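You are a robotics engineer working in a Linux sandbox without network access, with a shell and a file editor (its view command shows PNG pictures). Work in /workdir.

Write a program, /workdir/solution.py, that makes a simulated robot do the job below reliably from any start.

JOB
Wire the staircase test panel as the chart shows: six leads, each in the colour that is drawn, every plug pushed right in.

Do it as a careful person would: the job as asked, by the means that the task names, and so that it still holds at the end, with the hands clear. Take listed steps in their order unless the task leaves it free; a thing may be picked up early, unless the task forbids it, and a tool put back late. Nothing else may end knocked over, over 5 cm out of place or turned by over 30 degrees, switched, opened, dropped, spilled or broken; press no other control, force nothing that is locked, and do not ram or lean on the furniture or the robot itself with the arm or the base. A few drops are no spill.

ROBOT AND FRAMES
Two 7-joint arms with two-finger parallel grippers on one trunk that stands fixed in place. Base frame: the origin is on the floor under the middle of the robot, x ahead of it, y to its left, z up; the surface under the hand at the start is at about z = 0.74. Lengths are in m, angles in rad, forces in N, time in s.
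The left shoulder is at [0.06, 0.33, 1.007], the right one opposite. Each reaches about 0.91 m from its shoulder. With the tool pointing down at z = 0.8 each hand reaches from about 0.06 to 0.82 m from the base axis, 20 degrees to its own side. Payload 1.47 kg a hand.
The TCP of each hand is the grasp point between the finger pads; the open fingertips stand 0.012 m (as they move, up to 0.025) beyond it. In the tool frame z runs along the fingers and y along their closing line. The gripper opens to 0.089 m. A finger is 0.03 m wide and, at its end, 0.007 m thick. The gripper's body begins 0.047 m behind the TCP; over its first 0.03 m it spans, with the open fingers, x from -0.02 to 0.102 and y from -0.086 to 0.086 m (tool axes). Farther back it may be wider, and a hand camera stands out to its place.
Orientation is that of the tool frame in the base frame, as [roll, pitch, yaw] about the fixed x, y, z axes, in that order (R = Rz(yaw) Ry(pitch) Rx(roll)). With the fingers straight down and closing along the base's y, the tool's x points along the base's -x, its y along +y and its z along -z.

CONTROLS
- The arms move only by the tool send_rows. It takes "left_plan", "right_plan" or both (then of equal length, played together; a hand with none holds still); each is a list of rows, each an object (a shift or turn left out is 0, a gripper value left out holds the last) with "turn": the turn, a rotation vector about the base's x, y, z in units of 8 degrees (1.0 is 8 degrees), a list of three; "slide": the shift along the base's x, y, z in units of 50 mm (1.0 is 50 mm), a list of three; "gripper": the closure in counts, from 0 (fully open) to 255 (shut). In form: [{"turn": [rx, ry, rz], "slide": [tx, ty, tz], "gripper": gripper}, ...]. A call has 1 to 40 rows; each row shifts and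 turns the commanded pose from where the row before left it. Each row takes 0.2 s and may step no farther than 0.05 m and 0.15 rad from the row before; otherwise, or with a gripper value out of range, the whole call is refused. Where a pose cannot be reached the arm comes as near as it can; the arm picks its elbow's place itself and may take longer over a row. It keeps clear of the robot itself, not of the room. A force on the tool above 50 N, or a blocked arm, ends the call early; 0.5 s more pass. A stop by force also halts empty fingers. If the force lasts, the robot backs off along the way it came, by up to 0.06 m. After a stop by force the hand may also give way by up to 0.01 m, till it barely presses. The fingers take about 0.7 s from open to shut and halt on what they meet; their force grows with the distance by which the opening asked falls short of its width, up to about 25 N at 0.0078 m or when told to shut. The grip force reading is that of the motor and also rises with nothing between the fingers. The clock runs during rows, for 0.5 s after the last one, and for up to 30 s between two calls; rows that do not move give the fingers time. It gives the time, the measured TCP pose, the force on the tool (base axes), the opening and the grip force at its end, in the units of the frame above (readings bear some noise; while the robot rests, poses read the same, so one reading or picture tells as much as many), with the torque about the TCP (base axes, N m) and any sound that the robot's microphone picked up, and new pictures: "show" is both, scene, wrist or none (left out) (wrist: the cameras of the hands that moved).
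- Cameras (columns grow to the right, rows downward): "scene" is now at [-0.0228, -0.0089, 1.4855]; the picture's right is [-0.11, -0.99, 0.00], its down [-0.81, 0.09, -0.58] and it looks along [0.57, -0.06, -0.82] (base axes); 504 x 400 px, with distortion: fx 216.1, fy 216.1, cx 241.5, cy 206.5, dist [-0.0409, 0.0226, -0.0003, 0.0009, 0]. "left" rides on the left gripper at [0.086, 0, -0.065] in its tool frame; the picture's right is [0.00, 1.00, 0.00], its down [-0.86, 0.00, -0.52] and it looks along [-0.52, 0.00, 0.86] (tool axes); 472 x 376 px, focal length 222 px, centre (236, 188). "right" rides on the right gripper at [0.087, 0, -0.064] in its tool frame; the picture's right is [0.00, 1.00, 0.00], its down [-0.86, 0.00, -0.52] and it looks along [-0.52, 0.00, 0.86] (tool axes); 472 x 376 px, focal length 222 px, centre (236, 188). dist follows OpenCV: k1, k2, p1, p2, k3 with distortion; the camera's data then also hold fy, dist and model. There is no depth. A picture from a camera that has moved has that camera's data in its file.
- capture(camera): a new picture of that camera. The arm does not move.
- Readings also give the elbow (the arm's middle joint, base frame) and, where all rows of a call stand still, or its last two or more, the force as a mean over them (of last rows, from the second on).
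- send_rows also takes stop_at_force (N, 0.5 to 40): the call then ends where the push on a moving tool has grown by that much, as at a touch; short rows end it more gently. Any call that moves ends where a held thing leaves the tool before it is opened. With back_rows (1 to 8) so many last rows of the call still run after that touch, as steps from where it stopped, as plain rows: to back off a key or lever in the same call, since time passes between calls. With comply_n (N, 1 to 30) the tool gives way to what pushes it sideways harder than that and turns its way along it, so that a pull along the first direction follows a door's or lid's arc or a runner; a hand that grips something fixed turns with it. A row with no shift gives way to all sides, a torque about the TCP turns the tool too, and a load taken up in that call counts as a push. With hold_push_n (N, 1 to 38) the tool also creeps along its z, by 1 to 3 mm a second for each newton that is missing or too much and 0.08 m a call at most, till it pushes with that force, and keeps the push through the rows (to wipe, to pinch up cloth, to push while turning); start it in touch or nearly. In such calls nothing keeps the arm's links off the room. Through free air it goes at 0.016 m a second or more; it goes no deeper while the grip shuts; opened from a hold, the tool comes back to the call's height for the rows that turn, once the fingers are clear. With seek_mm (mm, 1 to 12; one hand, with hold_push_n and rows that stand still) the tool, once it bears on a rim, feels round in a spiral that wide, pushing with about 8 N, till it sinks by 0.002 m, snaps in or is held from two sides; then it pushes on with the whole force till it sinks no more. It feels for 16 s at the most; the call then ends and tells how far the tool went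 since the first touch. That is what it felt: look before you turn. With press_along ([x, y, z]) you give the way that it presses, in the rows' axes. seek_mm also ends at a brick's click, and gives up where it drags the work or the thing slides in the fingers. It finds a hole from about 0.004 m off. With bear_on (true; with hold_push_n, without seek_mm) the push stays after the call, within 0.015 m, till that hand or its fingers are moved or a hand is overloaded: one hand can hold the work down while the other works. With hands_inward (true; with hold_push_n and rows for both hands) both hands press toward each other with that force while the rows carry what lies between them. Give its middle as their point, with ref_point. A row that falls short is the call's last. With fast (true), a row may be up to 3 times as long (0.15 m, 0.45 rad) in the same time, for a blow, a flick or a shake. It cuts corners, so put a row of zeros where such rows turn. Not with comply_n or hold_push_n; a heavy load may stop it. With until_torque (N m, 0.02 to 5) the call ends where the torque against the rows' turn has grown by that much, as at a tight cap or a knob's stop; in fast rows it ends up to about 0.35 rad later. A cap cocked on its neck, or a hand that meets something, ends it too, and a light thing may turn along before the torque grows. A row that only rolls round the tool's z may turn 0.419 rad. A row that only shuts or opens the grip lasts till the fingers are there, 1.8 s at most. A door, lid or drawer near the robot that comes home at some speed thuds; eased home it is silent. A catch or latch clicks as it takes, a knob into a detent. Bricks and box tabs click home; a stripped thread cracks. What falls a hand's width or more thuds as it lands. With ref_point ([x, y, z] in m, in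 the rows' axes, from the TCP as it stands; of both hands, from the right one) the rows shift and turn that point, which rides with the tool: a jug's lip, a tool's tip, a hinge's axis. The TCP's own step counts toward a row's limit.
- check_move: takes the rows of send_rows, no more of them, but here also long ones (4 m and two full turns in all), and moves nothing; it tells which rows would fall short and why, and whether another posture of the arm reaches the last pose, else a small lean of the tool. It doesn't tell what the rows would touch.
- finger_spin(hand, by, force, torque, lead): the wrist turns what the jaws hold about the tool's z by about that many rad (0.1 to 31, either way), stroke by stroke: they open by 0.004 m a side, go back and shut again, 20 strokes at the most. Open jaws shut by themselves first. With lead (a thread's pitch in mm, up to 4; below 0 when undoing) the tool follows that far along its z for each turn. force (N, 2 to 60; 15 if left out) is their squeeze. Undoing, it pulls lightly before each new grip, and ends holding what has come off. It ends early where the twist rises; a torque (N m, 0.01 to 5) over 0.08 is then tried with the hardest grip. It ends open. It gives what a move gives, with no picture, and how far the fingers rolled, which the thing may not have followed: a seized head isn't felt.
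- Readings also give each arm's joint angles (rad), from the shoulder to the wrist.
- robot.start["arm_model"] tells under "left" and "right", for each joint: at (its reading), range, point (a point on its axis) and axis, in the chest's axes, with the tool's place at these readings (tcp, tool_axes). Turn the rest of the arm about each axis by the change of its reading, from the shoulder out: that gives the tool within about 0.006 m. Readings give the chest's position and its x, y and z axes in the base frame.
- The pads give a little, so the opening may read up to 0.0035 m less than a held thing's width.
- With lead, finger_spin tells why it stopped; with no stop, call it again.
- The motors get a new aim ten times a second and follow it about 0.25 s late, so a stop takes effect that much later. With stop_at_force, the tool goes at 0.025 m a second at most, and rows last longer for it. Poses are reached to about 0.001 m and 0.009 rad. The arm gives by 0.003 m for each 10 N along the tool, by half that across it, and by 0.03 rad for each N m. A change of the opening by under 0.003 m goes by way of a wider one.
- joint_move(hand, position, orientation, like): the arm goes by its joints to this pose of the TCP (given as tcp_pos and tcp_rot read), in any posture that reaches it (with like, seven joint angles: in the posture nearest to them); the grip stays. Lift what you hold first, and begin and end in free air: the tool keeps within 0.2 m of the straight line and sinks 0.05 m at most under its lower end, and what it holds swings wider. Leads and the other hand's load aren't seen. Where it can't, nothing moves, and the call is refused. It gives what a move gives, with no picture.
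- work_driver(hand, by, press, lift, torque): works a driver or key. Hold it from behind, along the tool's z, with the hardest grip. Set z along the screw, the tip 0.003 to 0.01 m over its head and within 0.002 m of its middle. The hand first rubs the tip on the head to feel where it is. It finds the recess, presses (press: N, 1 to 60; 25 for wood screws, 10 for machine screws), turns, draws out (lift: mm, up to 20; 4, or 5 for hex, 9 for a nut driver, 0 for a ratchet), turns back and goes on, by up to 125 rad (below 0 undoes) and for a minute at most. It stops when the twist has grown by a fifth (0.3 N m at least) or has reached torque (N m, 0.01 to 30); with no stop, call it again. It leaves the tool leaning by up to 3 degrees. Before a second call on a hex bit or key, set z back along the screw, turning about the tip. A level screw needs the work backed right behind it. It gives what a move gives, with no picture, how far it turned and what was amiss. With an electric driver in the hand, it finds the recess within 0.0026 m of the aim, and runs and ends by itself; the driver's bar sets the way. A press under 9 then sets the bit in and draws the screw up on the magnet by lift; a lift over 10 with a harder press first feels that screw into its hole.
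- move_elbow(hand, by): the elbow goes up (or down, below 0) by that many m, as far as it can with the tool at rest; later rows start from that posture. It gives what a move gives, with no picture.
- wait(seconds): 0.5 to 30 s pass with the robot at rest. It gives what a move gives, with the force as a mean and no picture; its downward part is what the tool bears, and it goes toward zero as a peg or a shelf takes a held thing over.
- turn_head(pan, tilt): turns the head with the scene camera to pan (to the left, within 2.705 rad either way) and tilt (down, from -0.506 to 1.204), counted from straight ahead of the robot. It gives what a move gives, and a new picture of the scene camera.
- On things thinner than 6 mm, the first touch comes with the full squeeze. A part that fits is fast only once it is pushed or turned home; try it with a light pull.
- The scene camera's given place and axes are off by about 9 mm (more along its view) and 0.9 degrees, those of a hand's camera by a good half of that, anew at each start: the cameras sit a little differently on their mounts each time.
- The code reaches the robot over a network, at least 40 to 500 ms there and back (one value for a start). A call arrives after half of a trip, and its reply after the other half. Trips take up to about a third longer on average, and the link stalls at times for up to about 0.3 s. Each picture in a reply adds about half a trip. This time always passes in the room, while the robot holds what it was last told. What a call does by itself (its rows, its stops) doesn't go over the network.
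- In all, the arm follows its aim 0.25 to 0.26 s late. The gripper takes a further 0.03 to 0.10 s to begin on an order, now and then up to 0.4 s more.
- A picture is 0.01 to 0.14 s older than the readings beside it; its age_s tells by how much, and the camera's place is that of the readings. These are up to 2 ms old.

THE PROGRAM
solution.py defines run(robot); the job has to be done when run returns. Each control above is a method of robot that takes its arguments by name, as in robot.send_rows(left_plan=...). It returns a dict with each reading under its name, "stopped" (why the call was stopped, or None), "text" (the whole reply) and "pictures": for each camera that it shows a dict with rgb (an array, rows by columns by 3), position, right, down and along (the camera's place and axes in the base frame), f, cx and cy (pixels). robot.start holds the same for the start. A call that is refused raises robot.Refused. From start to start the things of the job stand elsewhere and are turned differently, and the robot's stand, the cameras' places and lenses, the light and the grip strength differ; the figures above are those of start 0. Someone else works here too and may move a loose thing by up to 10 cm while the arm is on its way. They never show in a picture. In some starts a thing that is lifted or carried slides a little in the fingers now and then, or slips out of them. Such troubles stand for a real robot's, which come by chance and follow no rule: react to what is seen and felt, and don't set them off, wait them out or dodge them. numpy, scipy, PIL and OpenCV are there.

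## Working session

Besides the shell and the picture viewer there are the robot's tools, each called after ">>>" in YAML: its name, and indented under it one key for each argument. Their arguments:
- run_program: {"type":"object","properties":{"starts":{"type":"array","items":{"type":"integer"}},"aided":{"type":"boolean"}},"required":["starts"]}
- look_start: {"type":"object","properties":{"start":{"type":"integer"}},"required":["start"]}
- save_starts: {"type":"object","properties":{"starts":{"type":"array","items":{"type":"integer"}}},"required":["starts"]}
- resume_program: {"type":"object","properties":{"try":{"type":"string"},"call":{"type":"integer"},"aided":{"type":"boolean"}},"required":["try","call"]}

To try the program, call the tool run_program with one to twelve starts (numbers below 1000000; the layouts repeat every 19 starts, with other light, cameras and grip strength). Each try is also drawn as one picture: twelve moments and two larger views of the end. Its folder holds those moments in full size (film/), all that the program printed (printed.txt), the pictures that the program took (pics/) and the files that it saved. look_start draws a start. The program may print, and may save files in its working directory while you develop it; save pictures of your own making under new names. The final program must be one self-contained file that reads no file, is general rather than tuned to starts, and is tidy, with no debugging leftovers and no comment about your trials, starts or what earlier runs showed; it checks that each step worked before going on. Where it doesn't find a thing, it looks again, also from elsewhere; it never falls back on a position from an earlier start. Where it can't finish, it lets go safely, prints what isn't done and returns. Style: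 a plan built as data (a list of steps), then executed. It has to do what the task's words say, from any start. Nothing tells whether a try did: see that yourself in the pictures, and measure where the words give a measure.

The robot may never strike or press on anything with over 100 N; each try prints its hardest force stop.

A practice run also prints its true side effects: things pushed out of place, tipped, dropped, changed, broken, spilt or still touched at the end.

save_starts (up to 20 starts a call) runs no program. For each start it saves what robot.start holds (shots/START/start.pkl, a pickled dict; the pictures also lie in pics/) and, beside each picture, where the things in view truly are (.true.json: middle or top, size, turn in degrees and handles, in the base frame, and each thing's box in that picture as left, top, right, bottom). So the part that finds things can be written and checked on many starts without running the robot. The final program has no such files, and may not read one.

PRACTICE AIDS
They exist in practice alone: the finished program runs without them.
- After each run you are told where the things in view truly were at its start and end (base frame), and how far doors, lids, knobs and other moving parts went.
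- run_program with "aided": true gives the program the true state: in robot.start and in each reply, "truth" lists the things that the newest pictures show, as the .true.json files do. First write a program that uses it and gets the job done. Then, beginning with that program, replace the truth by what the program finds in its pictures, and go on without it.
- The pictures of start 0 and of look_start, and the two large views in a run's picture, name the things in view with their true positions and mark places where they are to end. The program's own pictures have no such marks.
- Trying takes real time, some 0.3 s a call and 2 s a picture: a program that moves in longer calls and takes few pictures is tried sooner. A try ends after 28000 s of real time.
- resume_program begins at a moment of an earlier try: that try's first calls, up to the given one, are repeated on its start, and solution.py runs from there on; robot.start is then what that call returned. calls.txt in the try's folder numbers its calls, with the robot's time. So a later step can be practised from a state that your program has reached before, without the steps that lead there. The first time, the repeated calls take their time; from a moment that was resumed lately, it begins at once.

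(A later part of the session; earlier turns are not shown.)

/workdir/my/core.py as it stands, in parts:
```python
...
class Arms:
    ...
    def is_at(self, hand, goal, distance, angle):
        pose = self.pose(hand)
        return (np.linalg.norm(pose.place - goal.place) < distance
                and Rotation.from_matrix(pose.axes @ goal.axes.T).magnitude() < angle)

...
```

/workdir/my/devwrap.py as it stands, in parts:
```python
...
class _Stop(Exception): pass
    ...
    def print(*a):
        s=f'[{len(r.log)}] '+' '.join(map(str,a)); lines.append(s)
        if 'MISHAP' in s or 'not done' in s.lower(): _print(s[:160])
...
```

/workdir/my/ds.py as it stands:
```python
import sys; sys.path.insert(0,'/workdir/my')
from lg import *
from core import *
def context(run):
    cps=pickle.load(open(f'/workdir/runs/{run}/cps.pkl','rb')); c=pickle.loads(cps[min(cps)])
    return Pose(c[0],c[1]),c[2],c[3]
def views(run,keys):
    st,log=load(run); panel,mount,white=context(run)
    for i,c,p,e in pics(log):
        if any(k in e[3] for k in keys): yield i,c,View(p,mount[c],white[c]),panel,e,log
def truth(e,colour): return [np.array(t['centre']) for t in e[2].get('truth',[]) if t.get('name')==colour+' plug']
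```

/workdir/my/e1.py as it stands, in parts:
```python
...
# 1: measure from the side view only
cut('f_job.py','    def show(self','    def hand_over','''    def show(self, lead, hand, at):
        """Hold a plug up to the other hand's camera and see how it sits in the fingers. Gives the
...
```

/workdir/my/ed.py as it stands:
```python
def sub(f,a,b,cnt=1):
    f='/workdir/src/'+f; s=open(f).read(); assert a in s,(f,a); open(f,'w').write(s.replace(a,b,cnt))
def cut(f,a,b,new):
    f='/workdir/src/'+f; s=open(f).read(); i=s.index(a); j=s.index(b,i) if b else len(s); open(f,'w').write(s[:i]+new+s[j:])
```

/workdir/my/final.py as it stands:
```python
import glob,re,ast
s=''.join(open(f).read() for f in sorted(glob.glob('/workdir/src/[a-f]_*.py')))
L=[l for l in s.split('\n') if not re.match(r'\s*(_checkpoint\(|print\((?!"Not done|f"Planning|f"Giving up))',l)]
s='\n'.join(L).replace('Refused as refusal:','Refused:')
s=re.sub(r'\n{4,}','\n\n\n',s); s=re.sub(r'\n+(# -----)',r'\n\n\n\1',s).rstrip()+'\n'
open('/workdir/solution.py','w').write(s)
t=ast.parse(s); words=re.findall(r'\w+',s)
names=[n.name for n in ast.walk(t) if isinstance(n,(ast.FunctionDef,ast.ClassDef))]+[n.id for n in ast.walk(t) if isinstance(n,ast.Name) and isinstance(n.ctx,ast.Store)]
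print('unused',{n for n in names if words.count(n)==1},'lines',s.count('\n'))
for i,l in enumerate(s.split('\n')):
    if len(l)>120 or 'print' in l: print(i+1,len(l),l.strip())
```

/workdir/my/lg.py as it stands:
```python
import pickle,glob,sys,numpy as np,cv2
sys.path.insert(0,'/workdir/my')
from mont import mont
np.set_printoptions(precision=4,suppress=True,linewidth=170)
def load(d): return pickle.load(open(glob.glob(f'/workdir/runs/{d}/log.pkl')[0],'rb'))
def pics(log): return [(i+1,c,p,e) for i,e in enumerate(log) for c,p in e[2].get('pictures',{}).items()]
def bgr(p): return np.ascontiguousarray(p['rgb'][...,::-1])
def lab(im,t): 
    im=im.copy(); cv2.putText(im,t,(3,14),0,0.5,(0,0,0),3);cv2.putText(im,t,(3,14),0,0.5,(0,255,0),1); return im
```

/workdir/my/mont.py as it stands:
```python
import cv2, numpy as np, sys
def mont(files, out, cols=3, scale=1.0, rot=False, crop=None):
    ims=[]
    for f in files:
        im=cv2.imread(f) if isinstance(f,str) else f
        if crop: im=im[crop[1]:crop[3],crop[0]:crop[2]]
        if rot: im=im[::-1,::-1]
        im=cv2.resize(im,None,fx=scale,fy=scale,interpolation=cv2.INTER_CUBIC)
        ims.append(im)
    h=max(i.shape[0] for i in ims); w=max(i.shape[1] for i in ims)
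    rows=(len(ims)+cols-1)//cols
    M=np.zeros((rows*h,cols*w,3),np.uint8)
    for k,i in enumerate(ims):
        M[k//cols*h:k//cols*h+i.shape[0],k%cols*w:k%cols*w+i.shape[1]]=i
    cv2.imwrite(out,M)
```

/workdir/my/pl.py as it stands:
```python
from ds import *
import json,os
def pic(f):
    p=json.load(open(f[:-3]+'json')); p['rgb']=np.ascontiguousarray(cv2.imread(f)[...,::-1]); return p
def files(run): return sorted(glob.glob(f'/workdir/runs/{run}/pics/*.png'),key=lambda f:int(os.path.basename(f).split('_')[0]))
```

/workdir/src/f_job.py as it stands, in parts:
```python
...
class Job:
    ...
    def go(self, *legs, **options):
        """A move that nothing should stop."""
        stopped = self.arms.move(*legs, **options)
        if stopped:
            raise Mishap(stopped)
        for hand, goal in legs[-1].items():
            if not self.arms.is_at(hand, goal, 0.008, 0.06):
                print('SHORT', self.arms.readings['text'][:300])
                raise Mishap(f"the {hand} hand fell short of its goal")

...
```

>>> resume_program:
  try: "022_start651"
  call: 319

```text
start 651: the program ran to its end; ended at 696 s after 1 calls; force stops 0; side effects: none; picture: runs/024_start651/film.png
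truly, at the start (base frame, m): red test lead middle [0.538, 0.25, 0.754]; red plug middle [0.393, 0.264, 0.758], turned -90.0 degrees; red plug middle [0.448, 0.23, 0.758], turned -90.0 degrees; red test lead middle [0.539, -0.39, 0.754]; red plug middle [0.394, -0.376, 0.758], turned -90.0 degrees; red plug middle [0.449, -0.41, 0.758], turned -90.0 degrees; yellow test lead middle [0.538, 0.118, 0.754]; yellow plug middle [0.393, 0.132, 0.758], turned -90.0 degrees; yellow plug middle [0.448, 0.098, 0.758], turned -90.0 degrees; yellow test lead middle [0.538, -0.454, 0.754]; yellow plug middle [0.394, -0.44, 0.758], turned -90.0 degrees; yellow plug middle [0.449, -0.474, 0.758], turned -90.0 degrees; blue test lead middle [0.538, 0.184, 0.754]; blue plug middle [0.393, 0.198, 0.758], turned -90.0 degrees; blue plug middle [0.448, 0.164, 0.758], turned -90.0 degrees; black test lead middle [0.539, -0.324, 0.754]
truly, at the end (base frame, m): red test lead middle [0.558, -0.029, 0.842]; red plug middle [0.462, -0.05, 0.803], turned -179.0 degrees; red plug middle [0.512, -0.015, 0.803], turned -91.0 degrees; red test lead middle [0.502, -0.012, 0.874]; red plug middle [0.512, 0.035, 0.803], turned -88.0 degrees; red plug middle [0.447, 0.035, 0.804], turned 45.0 degrees; yellow test lead middle [0.577, -0.173, 0.828]; yellow plug middle [0.512, -0.095, 0.803], turned -151.0 degrees; yellow plug middle [0.512, -0.2, 0.804], turned -91.0 degrees; yellow test lead middle [0.529, -0.171, 0.847]; yellow plug middle [0.462, -0.095, 0.804], turned -91.0 degrees; yellow plug middle [0.462, -0.2, 0.804], turned 29.0 degrees; blue test lead middle [0.502, -0.237, 0.849]; blue plug middle [0.397, -0.245, 0.804], turned -136.0 degrees; blue plug middle [0.462, -0.245, 0.804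], turned -91.0 degrees; black test lead middle [0.458, -0.067, 0.875]
time_s: 694.8
left_tcp_pos: [0.3347, 0.0073, 0.941]
left_tcp_rot: [-3.138, 0.267, -3.051]
left_force: [-0.1, -0.4, -0.2]
left_wrist_torque: [0.0, -0.02, 0.02]
left_grip_width: 0.0887
left_gripper_force: 0.1
left_joint angles: [0.766, -0.218, 0.188, 2.395, -0.253, 0.838, -1.939]
left_elbow: [0.0443, 0.3314, 1.3027]
right_tcp_pos: [0.3411, -0.2165, 0.9388]
right_tcp_rot: [-3.136, 0.26, 3.05]
right_force: [-0.1, 0.4, 0.2]
right_wrist_torque: [0.01, 0.0, -0.03]
right_grip_width: 0.0887
right_gripper_force: 0.1
right_joint angles: [0.756, -0.78, -0.274, 2.805, -0.438, 0.93, -2.276]
right_elbow: [-0.0532, -0.458, 1.2498]
left joints allow a turn about the tool's z of: [1.047, -5.76]
right joints allow a turn about the tool's z of: [6.283, -1.396]
chest position: [0.0001, -0.0, 1.0072]
chest axes: [[1.0, 0.0, 0.0], [0.0, 1.0, 0.0], [0.0, 0.0, 1.0]]
head pan, tilt: [-0.199, 0.986]
{'left_tcp_pos': [0.335, 0.0078, 0.9411], 'left_tcp_rot': [-3.136, 0.267, -3.049], 'right_tcp_pos': [0.3412, -0.2167, 0.9389], 'right_tcp_rot': [-3.138, 0.258, 3.05]}
```

```bash
cd /workdir && cp my/final_v2.py solution.py
```

```text
(no output)
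```

```bash
cd /workdir/my && cat > t40.py <<'E'
import pickle,glob,numpy as np,collections
from scipy.spatial.transform import Rotation as R
E=collections.defaultdict(list)
for f in sorted(glob.glob('/workdir/runs/021*/log.pkl')+glob.glob('/workdir/runs/017*/log.pkl')):
    start,log=pickle.load(open(f,'rb')); prev=start
    for n,k,rep,st in log:
        if n=='capture': continue
        if n=='send_rows' and not rep['stopped'] and 'hold_push_n' not in k:
            for h in ('left','right'):
                if h+'_plan' in k:
                    d=sum(np.array(r.get('slide',[0,0,0]))*0.05 for r in k[h+'_plan'])
                    L=sum(np.linalg.norm(r.get('slide',[0,0,0]))*0.05 for r in k[h+'_plan'])
                    e=np.array(rep[h+'_tcp_pos'])-prev[h+'_tcp_pos']-d
                    E['/'.join(st)].append(np.r_[e*1e3,np.linalg.norm(d),L])
        prev=rep
for k,v in E.items():
    v=np.array(v); n=np.linalg.norm(v[:,:3],axis=1)
    print(f'{k:45s}',len(v),'dist',v[:,3].mean().round(3),'err pct',np.percentile(n,[50,90,99,100]).round(1),'mean',v[:,:3].mean(0).round(1),'sd',v[:,:3].std(0).round(1))
E
python t40.py
```

```text
read_chart/move/send                          24 dist 0.151 err pct [1.2 2.  3.1 3.2] mean [-0.1  0.1  0.1] sd [0.7 1.  0.8]
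calibrate/move/send                           96 dist 0.149 err pct [1.4 2.6 4.4 4.6] mean [-0.4  0.  -0. ] sd [1.1 1.  0.9]
find_leads/move/send                          24 dist 0.009 err pct [0.8 1.9 2.5 2.7] mean [ 0.2 -0.3 -0.1] sd [0.5 0.7 0.7]
pick/locate/look_down/move/send               288 dist 0.242 err pct [1.5 3.2 4.9 5.9] mean [-0.1  0.1  0. ] sd [1.2 1.1 1.1]
pick/pinch/move/send                          236 dist 0.061 err pct [1.5 2.8 4.3 4.8] mean [ 0.2 -0.   0.1] sd [1.1 1.1 1. ]
pick/pinch/settle/move/send                   55 dist 0.003 err pct [1.  1.6 2.5 2.7] mean [-0.2  0.  -0.1] sd [0.7 0.6 0.7]
pick/pinch/grip/send                          144 dist 0.0 err pct [0.2 0.5 1.1 2. ] mean [0. 0. 0.] sd [0.2 0.3 0.1]
hand_over/show/move/send                      288 dist 0.13 err pct [1.5 2.8 4.3 5.9] mean [-0.   0.  -0.2] sd [1.1 1.  1.1]
hand_over/move/send                           576 dist 0.062 err pct [1.4 2.7 3.9 5.8] mean [ 0.1 -0.   0.1] sd [1. 1. 1.]
hand_over/settle/move/send                    44 dist 0.003 err pct [0.9 1.4 2.  2.3] mean [-0.1  0.1 -0.2] sd [0.5 0.5 0.7]
hand_over/grip/send                           288 dist 0.0 err pct [0.4 1.  1.4 1.6] mean [-0.1  0.  -0.1] sd [0.4 0.3 0.3]
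insert/carry/move/send                        144 dist 0.313 err pct [1.9 3.2 3.9 4.2] mean [ 0.   0.1 -0.2] sd [1.2 1.2 1.2]
insert/show/move/send                         288 dist 0.11 err pct [1.5 2.9 4.  4.5] mean [ 0.  -0.   0.1] sd [1.1 1.  1.1]
insert/move/send                              432 dist 0.06 err pct [1.2 2.2 3.5 4.4] mean [ 0.  0. -0.] sd [0.9 0.9 0.8]
insert/settle/move/send                       111 dist 0.002 err pct [0.8 1.4 1.7 1.9] mean [ 0.   0.  -0.1] sd [0.5 0.5 0.6]
insert/grip/send                              144 dist 0.0 err pct [0.1 0.2 1.1 1.2] mean [ 0.  -0.  -0.1] sd [0.2 0.1 0.1]
insert/withdraw/move/send                     144 dist 0.152 err pct [ 1.5  3.1 19.5 26.6] mean [-0.2  0.1 -0.7] sd [1.2 1.3 3.5]
inspect/stand_clear/move/send                 48 dist 0.144 err pct [2.  3.2 4.4 4.8] mean [-0.2  0.1  0.5] sd [1.1 1.2 1.4]
inspect/move/send                             48 dist 0.182 err pct [2.1 4.6 6.8 6.9] mean [0.5 0.  0.4] sd [1.6 1.9 1.5]
```

```bash
cd /workdir/my && python - <<'E'
from ed import *
sub('f_job.py','self.arms.is_at(hand, goal, 0.008, 0.06)','self.arms.is_at(hand, goal, 0.013, 0.07)')
E
cd /workdir; cat src/c_chart.py src/d_plug.py
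```

```text
# ---------------------------------------------------------------- colours and the chart

def ramp(value, low, high):
    return np.clip((value - low) / (high - low), 0, 1)


def likeness(rgb, colour):
    """From 0 to 1, how much each pixel looks like this colour."""
    red, green, blue = np.moveaxis(rgb, -1, 0)
    top = rgb.max(-1) + 8
    if colour == "red":
        return ramp((red - green) / top, 0.25, 0.6) * ramp((green - blue) / top, 0.2, 0.08)
    if colour == "yellow":
        return ramp((np.minimum(red, green) - blue) / top, 0.2, 0.5) * ramp(green / top, 0.45, 0.6)
    if colour == "blue":
        return ramp((blue - red) / top, 0.05, 0.5) * ramp((blue - green) / top, 0.1, 0.3)
    return ramp(rgb.mean(-1), 135, 95) * ramp((red - blue) / top, 0.3, 0.15) * ramp((blue - red) / top, 0.45, 0.3)


COLOURS = ("red", "yellow", "blue", "black")


def chart_picture(view, panel, cell):
    """The chart behind the panel, seen square on, and the pixels of its sockets; None if not found."""
    planes = [Pose(panel.outer([back, 0, 0.1]), panel.axes @ turn(Z, yaw) @ turn(Y, -slope))
              for back in np.arange(0.16, 0.4, 0.015) for slope in (65, 75, 85) for yaw in (-8, 0, 8)]
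    match, chart = match_layout(view, planes, (0.1, 0.15), 0.003)
    if match < 0.35:
        return None
    half = np.ceil((PANEL_HALF + 0.01) / cell)
    xs, ys = (np.arange(-n, n + 1) * cell for n in half)
    flat = view.sample(view.rgb, chart.outer(xs[:, None, None] * X + ys[None, :, None] * Y), 0.0)
    flat *= 200 / np.percentile(flat.reshape(-1, 3), 60, axis=0)
    depth = cv2.distanceTransform((flat.min(-1) < 130).astype(np.uint8), cv2.DIST_L2, 5)
    depth = cv2.GaussianBlur(depth, (0, 0), 0.002 / cell)
    near = int(0.012 / cell)
    dots = []
    for corner in np.rint(LAYOUT[:, :2] / cell + half - near).astype(int):
        patch = depth[corner[0]:corner[0] + 2 * near + 1, corner[1]:corner[1] + 2 * near + 1]
        if patch.max() * cell < 0.003:
            return None
        dots.append(corner + np.unravel_index(patch.argmax(), patch.shape))
    return flat, np.array(dots)


def read_chart(view, panel):
    """The leads that the chart draws, each as (colour, socket, socket)."""
    cell = 0.001
    found = chart_picture(view, panel, cell)
    if found is None:
        return []
    flat, dots = found
    along = np.linspace(0, 1, 80)[None, :, None]
    bulges = np.linspace(-0.3, 0.3, 121)[:, None, None] * 4 * along * (1 - along)
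    arcs = []
    for colour in COLOURS:
        filled = cv2.blur(likeness(flat, colour), (7, 7))[dots[:, 0], dots[:, 1]] > 0.5
        ink = 200 - flat.max(-1) if colour == "black" else np.ptp(flat, axis=-1)
        ink = cv2.dilate(ink, np.ones((3, 3), np.uint8))
        for a, b in itertools.combinations(np.flatnonzero(filled), 2):
            chord = dots[b] - dots[a]
            curves = dots[a] + along * chord + bulges * [-chord[1], chord[0]]
            drawn = cv2.remap(ink, curves[..., ::-1].astype(np.float32), None, cv2.INTER_LINEAR)
            arcs.append((np.percentile(drawn, 8, axis=1).max() / ink[tuple(dots[a])], colour, a, b))
    names, used, wiring = list(SOCKETS), set(), []
    for strength, colour, a, b in sorted(arcs, reverse=True):
        if strength > 0.2 and not used & {a, b}:
            used |= {a, b}
            wiring.append((colour, names[a], names[b]))
    return wiring


# ---------------------------------------------------------------- finding plugs

@dataclass
class Plug:
    """The middle of a plug's body and the way its pin points; or arrays of them."""
    centre: np.ndarray
    axis: np.ndarray
    match: float = 0.0

    def point(self, along):
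        return self.centre + along * self.axis

    def distance(self, place):
        """From a place to the plug's axis."""
        return np.linalg.norm(place - self.point(np.clip((place - self.centre) @ self.axis, SLEEVE_END, PIN_END)))

    def within(self, pose):
        return Plug(pose.inner(self.centre), self.axis @ pose.axes, self.match)

    def out_of(self, pose):
        return Plug(pose.outer(self.centre), self.axis @ pose.axes.T, self.match)


def outline_table():
    """Points of a plug's outline: (along, across, depth on the rim, outward along, outward across)."""
    rows = [(along, side * radius, 0, 0, side) for side in (-1, 1)
            for along, radius in [(a, BODY_RADIUS) for a in np.linspace(-0.012, 0.013, 7)]
            + [(-0.020, 0.003), (-0.024, 0.0025)]]
    for end, acrosses in ((1, (-0.0045, -0.003, -0.0025, 0, 0.0025, 0.003, 0.0045)), (-1, (-0.0048, 0.0048) * 2)):
        rows += [(end * BODY_HALF, a, end * np.sqrt(BODY_RADIUS ** 2 - a ** 2), end, 0) for a in acrosses]
    return np.array(rows)


OUTLINE = outline_table()
PIN_STATIONS = PIN_END + np.array([-0.011, -0.008, -0.005, -0.0025, 0.002])

# The parts of a plug that may be in view: their outline, and the pin's share in the match.
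PARTS = {
    "whole": (OUTLINE, 0.2),
    "body": (OUTLINE, 0.0),
    "front": (OUTLINE[OUTLINE[:, 0] > 0.003], 0.3),
    "rear": (OUTLINE[OUTLINE[:, 0] < 0], 0.0),
}


class Evidence:
    """What a view shows of one part of plugs of one colour."""

    def __init__(self, view, colour, part="whole"):
        self.view = view
        self.outline, self.pin_share = PARTS[part]
        rgb = view.rgb
        self.like = likeness(rgb, colour)
        self.strength = -1.6 * np.log(rgb[..., 0] + 12) if colour == "black" else self.like
        self.shade = np.log(rgb + 25)

    def relief(self, width):
        """From 0 to 1, how much things narrower than so many pixels stand out."""
        return np.tanh(cv2.morphologyEx(self.strength, cv2.MORPH_TOPHAT, np.ones((width, width), np.uint8)))

    def match(self, plugs, spreads):
        """For each plug of an array, how well its outline lies on edges `spreads` pixels wide."""
        view = self.view
        centre, axis = plugs.centre[:, None], plugs.axis[:, None]
        ray = centre - view.pose.place
        pixel = np.linalg.norm(ray, axis=-1, keepdims=True) / view.focal[0]
        across = unit(np.cross(ray, axis))
        ahead = unit(np.cross(across, ray))
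        rim = np.cross(across, axis) * np.sign((ray * axis).sum(-1, keepdims=True))
        a, b, c, d, e = self.outline.T[:, :, None]
        points, outward = centre + a * axis + b * across + c * rim, (d * ahead + e * across) * pixel
        body = 0
        for spread in spreads:
            inside, outside = points - spread * outward, points + spread * outward
            step = np.nan_to_num(view.sample(self.strength, inside) - view.sample(self.strength, outside))
            body = body + np.clip(step, -0.3, 1) * np.sqrt(view.sample(self.like, inside, 0.0))
        pin = centre + PIN_STATIONS[:, None] * axis
        beside = [view.sample(self.shade, pin + side * (PIN_RADIUS + 1.3 * pixel) * across, 0.0) for side in (-1, 1)]
        on = [view.sample(self.shade, pin + side * 0.6 * PIN_RADIUS * across, 0.0) for side in (-1, 0, 1)]
        contrast = np.min([np.mean([np.abs(o - s).max(-1) for o in on], 0) for s in beside], 0)
        pin_match = np.tanh(3 * contrast) @ [0.2, 0.2, 0.3, 0.3, -0.3]
        return (1 - self.pin_share) * body.mean(1) / len(spreads) + self.pin_share * pin_match

    def resemblance(self, plug):
        """How well the picture follows the shape of a plug's body and of its tail, whatever the
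        contrast and the sharpness."""
        along, across = np.meshgrid(np.arange(-0.030, 0.0245, 0.001), np.arange(-0.011, 0.0115, 0.001))
        radius = np.select([along > BODY_HALF, along > -BODY_HALF], [0, BODY_RADIUS], 0.003)
        shape = cv2.GaussianBlur((np.abs(across) < 1.02 * radius).astype(float), (0, 0), 1.0)
        side = unit(np.cross(plug.centre - self.view.pose.place, plug.axis))
        points = plug.point(along[..., None]) + across[..., None] * side
        seen = self.view.sample(self.strength, points)
        if np.isnan(seen).any() or np.average(self.view.sample(self.like, points), weights=shape ** 4) < 0.45:
            return 0.0
        seen = np.clip(seen, *np.percentile(seen, [30, 80]))
        return min(float(unit(shape[part] - shape[part].mean()) @ unit(seen[part] - seen[part].mean()))
                   for part in (along > -0.022, along < -0.019))


def fit_plug(evidence, guess, reach, swing, pull=0.0):
    """The plug that matches the evidence best. Its middle may go by combinations of the rows
    of `reach`, its axis by those of `swing`; `pull` is the price of going that far from the guess."""
    reach, swing = np.reshape(reach, (-1, 3)), np.reshape(swing, (-1, 3))
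    count = len(reach) + len(swing)

    def plugs(v):
        return Plug(guess.centre + v[..., :len(reach)] @ reach, unit(guess.axis + v[..., len(reach):] @ swing))

    random = np.random.default_rng(0)
    pool = random.normal(size=(1500, count)) * random.uniform(0, 0.8, size=(1500, 1))
    for size in 0.3 * 0.7 ** np.arange(9):
        spreads = (1.5, 3.0) if size > 0.15 else (0.8, 2.0)
        match = evidence.match(plugs(pool), spreads)
        order = np.argsort(pull * np.linalg.norm(pool, axis=1) - match)[:20]
        best = pool[order]
        pool = np.r_[best, np.repeat(best, 15, 0) + size * random.normal(size=(300, count))]
    found = plugs(best[0])
    found.match = float(match[order[0]])
    return found


def standing_plug(evidence, seated, margin):
    """The plug in a socket: `seated` itself, unless a higher one matches better by a margin.
    None if no plug is seen there."""
    centres = seated.centre + np.arange(0, 0.017, 0.0005)[:, None] * Z
    match = sum(item.match(Plug(centres, np.broadcast_to(seated.axis, centres.shape)), (0.8, 2.0)) for item in evidence)
    if match.max() < 0.3:
        return None
    return seated if match[:3].max() > (1 - margin) * match.max() else Plug(centres[match.argmax()], seated.axis)


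def cable_map(view, colours):
    """From 0 to 1, how much each pixel looks like a cable of one of these colours."""
    return np.max([item.relief(11) * item.like for item in (Evidence(view, colour) for colour in colours)], 0)


def under_fingers(view, image, plugs, acrosses):
    """An image's values along the fingers that pick each of some lying plugs, so far to its side."""
    along, across = (grid.reshape(-1, 1) for grid in np.meshgrid(np.arange(0.002, 0.038, 0.002), acrosses))
    centre, axis = np.reshape(plugs.centre, (-1, 1, 3)), np.reshape(plugs.axis, (-1, 1, 3))
    return view.sample(image, centre + along * axis + across * np.cross(Z, axis), 0.0)


def lies_clear(view, cables, plugs, radius=BODY_RADIUS):
    """For each of some lying plugs, whether no cable lies where the fingers come down."""
    acrosses = np.arange(radius + 0.004, 0.019, 0.002)
    return np.percentile(under_fingers(view, cables, plugs, np.r_[acrosses, -acrosses]), 98, axis=1) < 0.5


def resting_level(panel, place):
    """The height of the surface under a place: the panel's face or the mat."""
    return panel.place[2] - (0 if (np.abs(panel.inner(place)[:2]) < PANEL_HALF).all() else PANEL_HEIGHT)


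def lying_plugs(evidence, panel):
    """The plugs that lie on the mat or the panel, the clearest first."""
    view = evidence.view
    bulk = cv2.GaussianBlur(evidence.relief(31) * evidence.like, (0, 0), 3.5)
    peaks = ((bulk > 0.38) & (bulk >= cv2.dilate(bulk, disc(7)) - 0.002)).astype(np.uint8)
    pixels = cv2.connectedComponentsWithStats(peaks)[3][1:]
    yaws, alongs, acrosses = (g.reshape(-1, 1) for g in np.meshgrid(
        np.radians(np.arange(0, 360, 12)), np.linspace(-0.012, 0.012, 9), np.linspace(-0.003, 0.003, 5)))
    axes = np.cos(yaws) * X + np.sin(yaws) * Y
    found = []
    for pixel in pixels:
        level = resting_level(panel, view.on_level(pixel, panel.place[2] + BODY_RADIUS))
        place = view.on_level(pixel, level + BODY_RADIUS)
        on_own_fingers = pixel[1] > 208 and abs(pixel[0] - view.centre[0]) < 1.4 * (pixel[1] - 175)
        if on_own_fingers or (np.abs(panel.inner(place)[:2] - MAT_MIDDLE) > MAT_HALF).any():
            continue
        trials = Plug(place + alongs * axes + acrosses * np.cross(Z, axes), axes)
        match = evidence.match(trials, (1.5, 3.0))
        if match.max() > 0.25:
            guess = Plug(trials.centre[match.argmax()], axes[match.argmax()])
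            plug = fit_plug(evidence, guess, [0.003 * X, 0.003 * Y], 0.2 * np.cross(Z, guess.axis))
            resemblance = evidence.resemblance(plug)
            plug.match = (plug.match + resemblance) / 2
            if min(plug.match, resemblance) > 0.5:
                found.append(plug)
    plugs = []
    for plug in sorted(found, key=lambda plug: -plug.match):
        if all(plug.distance(other.centre) > 0.008 for other in plugs):
            plugs.append(plug)
    return plugs


def free_stretches(view, colour, cables, panel):
    """Straight stretches of cable under the camera that lie clear, each as a plug picked there."""
    own = cable_map(view, [colour])
    smooth = cv2.GaussianBlur(own, (0, 0), 2)
    stretches = []
    for pixel in np.argwhere((smooth > 0.4) & (smooth >= cv2.dilate(smooth, disc(3)) - 0.01))[::3, ::-1]:
        level = resting_level(panel, view.on_level(pixel, panel.place[2]))
        place = view.on_level(pixel, level + BODY_RADIUS)
        axes = np.array([turn(Z, yaw) @ X for yaw in range(90, 270, 6)])
        trials = Plug(place - PICK_POINT * axes, axes)
        cover = under_fingers(view, own, trials, [0.0]).mean(1) * lies_clear(view, cables, trials, CABLE_RADIUS)
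        if cover.max() > 0.55 and np.linalg.norm((place - view.pose.place)[:2]) < 0.1:
            stretches.append(Plug(trials.centre[cover.argmax()], axes[cover.argmax()]))
    return stretches
```

```bash
cd /workdir && python - <<'E'
import glob
for f in sorted(glob.glob('runs/022*/calls.txt')):
    C=[l.split() for l in open(f) if l[0].isdigit()]
    t=[float(c[1]) for c in C]; n=[c[3] for c in C]
    out=[]
    caps=[i for i,x in enumerate(n) if x=='capture']
    for a,b,c in zip(caps,caps[1:],caps[2:]):
        if b-a==2 and t[a]>50 and t[b]-t[a]<4.5 and c-b>3:
            out.append([round(t[i]-t[i-1],1) for i in range(b+1,c) if t[i]-t[i-1]>2.0])
    print(f.split('/')[1],out)
E
```

```text
022_start1111 [[4.9, 6.9], [8.0, 6.9, 3.1], [4.8, 6.8], [4.8, 6.8, 3.3], [4.8, 6.8], [9.8, 6.8, 2.9], [4.9, 6.8], [4.8, 6.8, 2.3], [4.8, 6.8], [6.5, 6.8, 2.9], [8.7, 7.1], [4.9, 7.0, 6.1]]
022_start1224 [[11.4, 7.1], [5.0, 6.9, 3.2], [5.1, 7.0, 2.5], [5.0, 6.9, 3.5], [8.0, 7.1], [5.8, 7.2, 2.9], [5.1, 6.9, 2.7], [4.9, 6.9, 2.4], [5.1, 6.8], [5.1, 6.9, 3.0], [5.1, 7.0, 2.6], [4.9, 7.1, 2.2, 6.2]]
022_start12345 [[10.9, 6.9], [10.7, 6.9, 3.0], [4.9, 6.8], [4.8, 7.0, 3.2], [4.9, 6.9], [4.8, 6.8, 2.9], [5.0, 6.8], [5.0, 6.8, 2.2], [4.8, 6.8], [3.8, 3.1, 7.0, 3.0], [6.1, 6.8, 2.4], [4.8, 6.9, 6.0]]
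022_start200 [[5.5, 7.1], [4.9, 7.1, 3.2], [5.2, 7.1], [5.0, 6.9, 3.7], [4.9, 7.1], [5.0, 7.1, 3.1], [5.1, 7.1], [5.0, 7.0, 2.5], [5.1, 7.0, 2.6], [5.1, 7.1, 3.1], [5.1, 7.0], [5.3, 7.1, 2.3, 6.4]]
022_start311 [[4.6, 6.7], [4.6, 6.9, 3.0], [4.8, 6.8, 2.3], [10.4, 6.7, 3.4], [4.6, 6.8], [4.6, 6.8, 3.0], [4.9, 6.7], [11.4, 4.6, 10.7, 2.6], [4.9, 6.8], [4.0, 2.9, 6.8, 2.8], [5.2, 6.8, 2.4], [4.8, 6.8, 6.7]]
022_start314159 [[11.0, 6.8], [4.9, 6.8, 3.0], [5.0, 6.7], [4.8, 6.8, 3.2], [4.8, 6.8], [4.0, 6.8, 2.8], [4.7, 7.5, 2.4], [5.1, 6.9, 2.9], [3.6, 3.0, 6.8], [11.9, 6.7, 2.8], [5.0, 6.8], [8.0, 6.8, 6.0]]
022_start418 [[4.8, 6.9], [12.3, 6.7, 3.0], [6.7, 6.8], [4.8, 6.8, 3.2], [4.7, 6.7], [4.8, 6.9, 2.8], [11.8, 6.8], [7.8, 6.8, 2.2], [5.1, 6.8], [4.5, 6.8, 2.8], [10.6, 6.8], [5.1, 6.8, 6.0]]
022_start533 [[4.9, 6.8], [4.8, 6.9, 3.0], [4.7, 6.9, 2.4], [4.8, 6.8, 3.3], [4.9, 6.8, 2.5], [6.0, 6.9, 2.9], [4.8, 6.8], [3.7, 6.9, 2.3], [4.6, 6.9], [4.9, 6.8, 2.9], [4.9, 6.8], [5.1, 6.9, 2.1, 6.1]]
022_start651 [[5.5, 7.0], [5.3, 7.0, 3.1], [4.9, 7.1], [11.3, 7.0, 3.4], [10.4, 7.0], [5.1, 6.9, 3.0], [4.9, 6.9], [9.4, 6.9, 2.4], [11.4, 7.0], [8.3, 6.9, 3.0], [4.8, 7.0], [9.6, 6.9, 2.2, 6.2, 5.6, 6.2]]
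022_start766 [[5.1, 7.0], [6.2, 7.1, 3.1], [5.1, 7.0], [5.0, 6.9, 3.6], [11.4, 7.0], [5.2, 7.0, 3.0], [5.3, 7.1], [6.3, 3.2, 2.3, 2.4, 2.6], [5.3, 7.2, 2.4], [4.0, 7.0], [4.0, 3.1, 7.1, 2.9], [2.3, 4.9, 7.1], [5.1, 7.1, 2.2, 6.2]]
022_start877 [[4.8, 6.8], [11.9, 6.9, 3.0], [4.8, 6.8], [4.8, 6.8, 3.3], [4.8, 6.9], [4.7, 6.8, 2.9], [4.7, 6.8], [5.4, 6.9, 2.2], [3.8, 6.8], [4.8, 6.9, 2.8], [8.6, 6.8], [4.8, 7.0, 6.0, 5.5, 6.1]]
022_start992 [[5.1, 7.0], [5.1, 7.2, 3.4], [5.2, 7.0], [5.2, 7.0, 3.5], [5.2, 7.3], [5.1, 7.1, 3.1], [5.0, 7.0, 2.7], [16.8, 7.0, 2.5], [4.9, 7.2], [5.1, 7.1, 3.1], [10.5, 7.1], [5.1, 7.2, 2.3, 6.3]]
```

```bash
cd /workdir/my && python - <<'E'
from lg import *
from pl import files
import os,json
ims=[]
for r in ['022_start311','018_start314159','022_start200','022_start1224']:
    F=files(r); P=[json.load(open(f[:-3]+'json'))['position'] for f in F]
    idx=[i for i,(f,p) in enumerate(zip(F,P)) if 'left' in f and p[2]<0.94 and p[1]>0.06]
    i=idx[1]
    for f in F[i-2:i+1]: ims.append(lab(cv2.imread(f),r[4:]+' '+os.path.basename(f)[:-4]))
mont(ims,'m.png',3,1.0)
E
```

```text
(no output)
```

View /workdir/my/m.png

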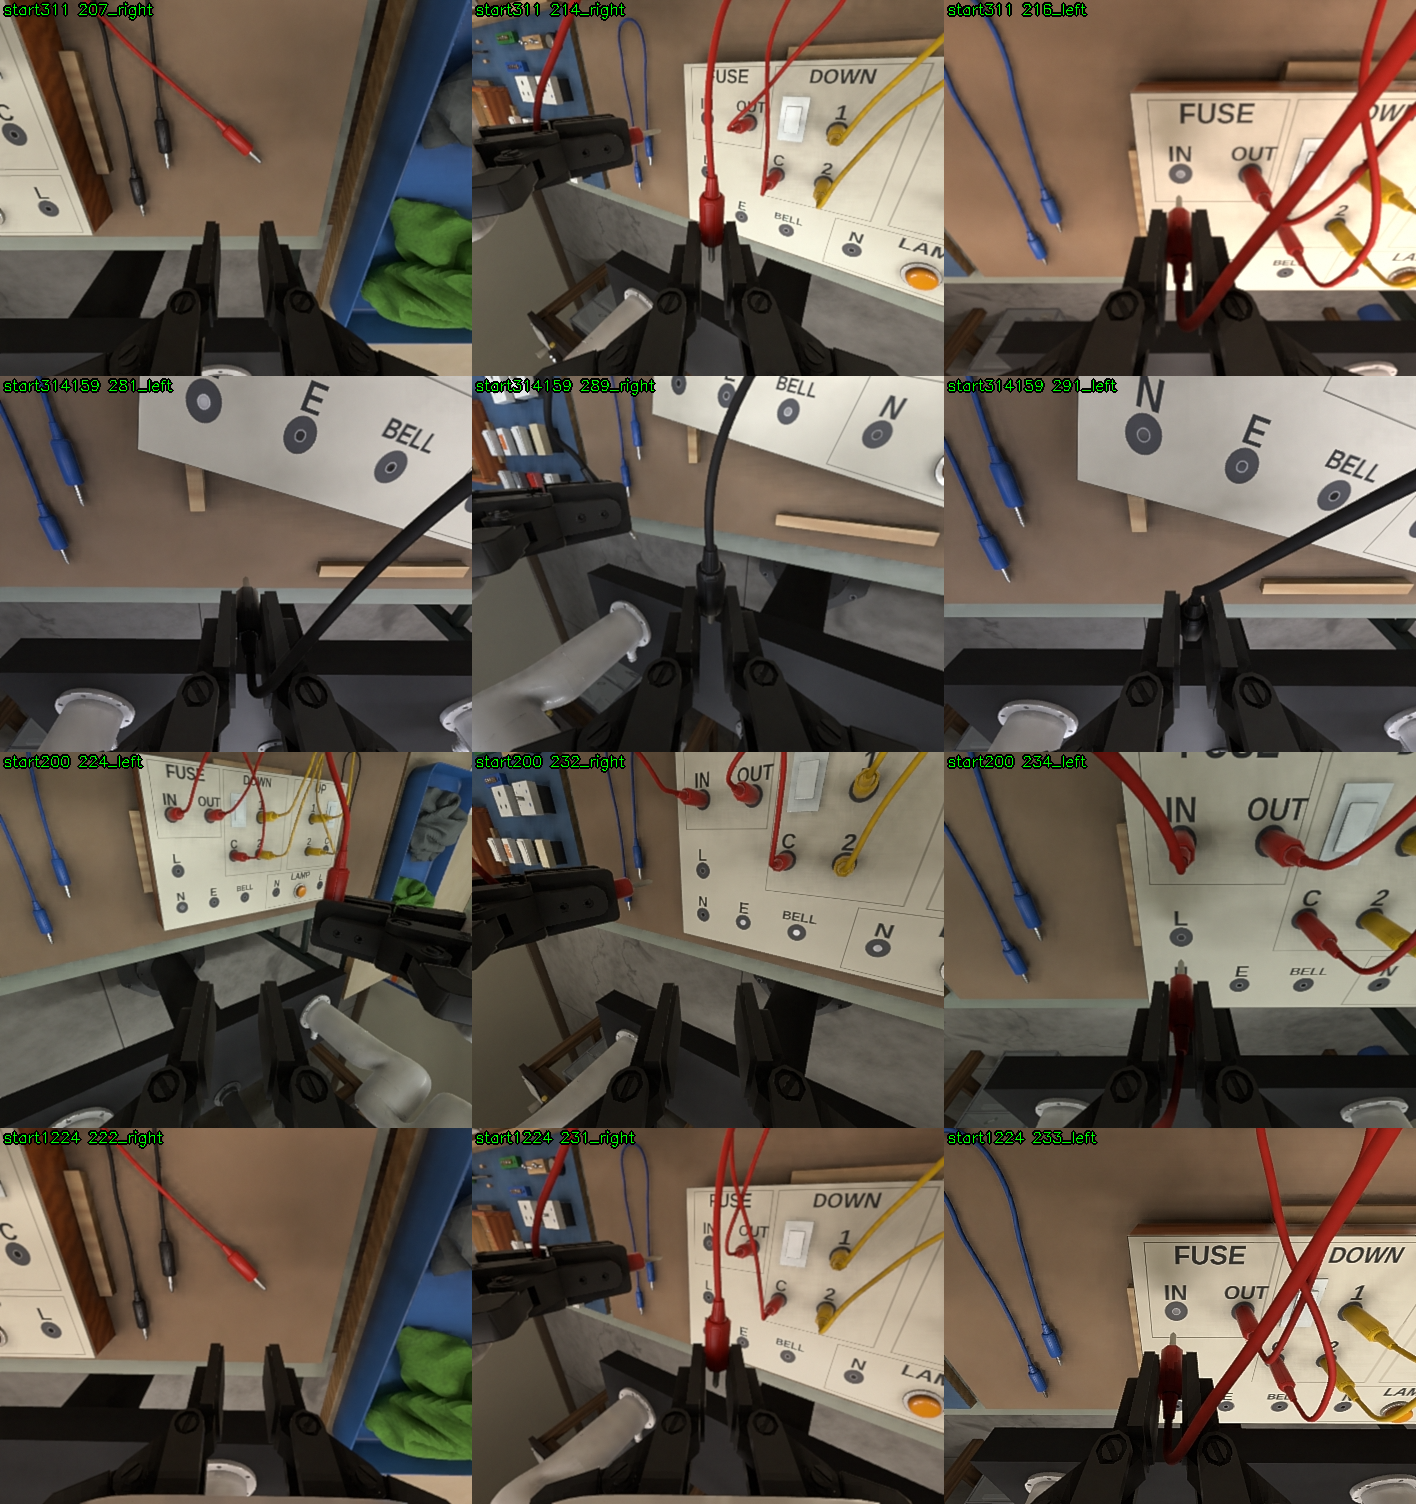

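View /workdir/runs/022_start311/film.png

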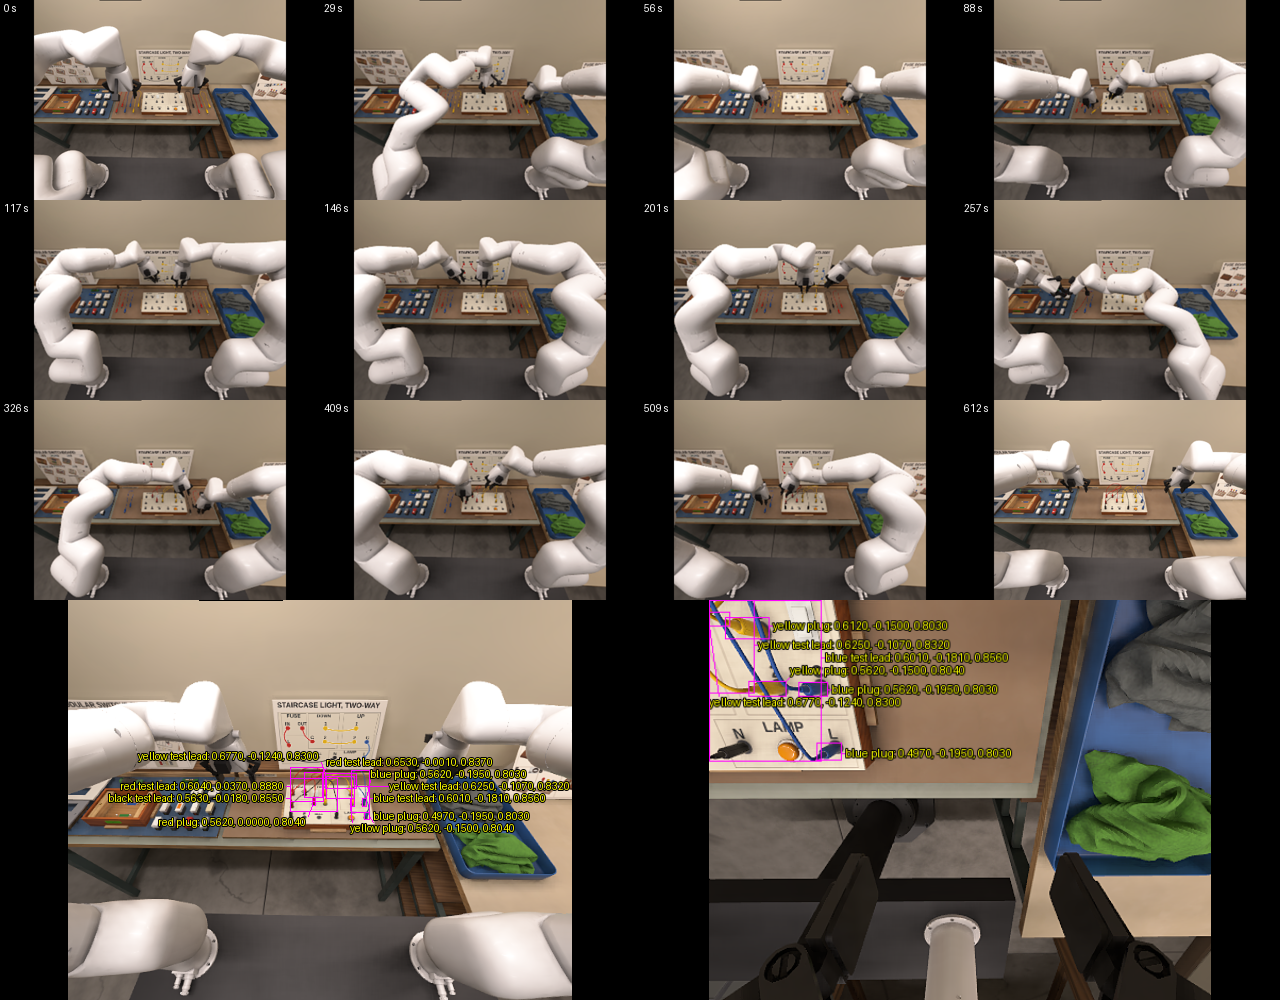

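```bash
cd /workdir && python my/final.py && cp solution.py my/final_v3.py && python -c "
import random
random.seed(7)
want=[0,1,2,3,4,5,6,7,8,10,14,17]; out=[]
for w in want:
    while True:
        s=random.randrange(2000,1000000)
        if s%19==w: out.append(s); break
print(out)"
```

```text
unused {'run'} lines 1347
1034 46 whose print looks like black cable."""
1271 62 print(f"Planning anew after {step}: {mishap}")
1344 37 print(f"Giving up: {reason}")
1347 32 print("Not done:", item)
[341563, 52631, 100702, 955893, 615984, 305677, 715451, 616006, 587184, 602861, 732901, 326646]
```

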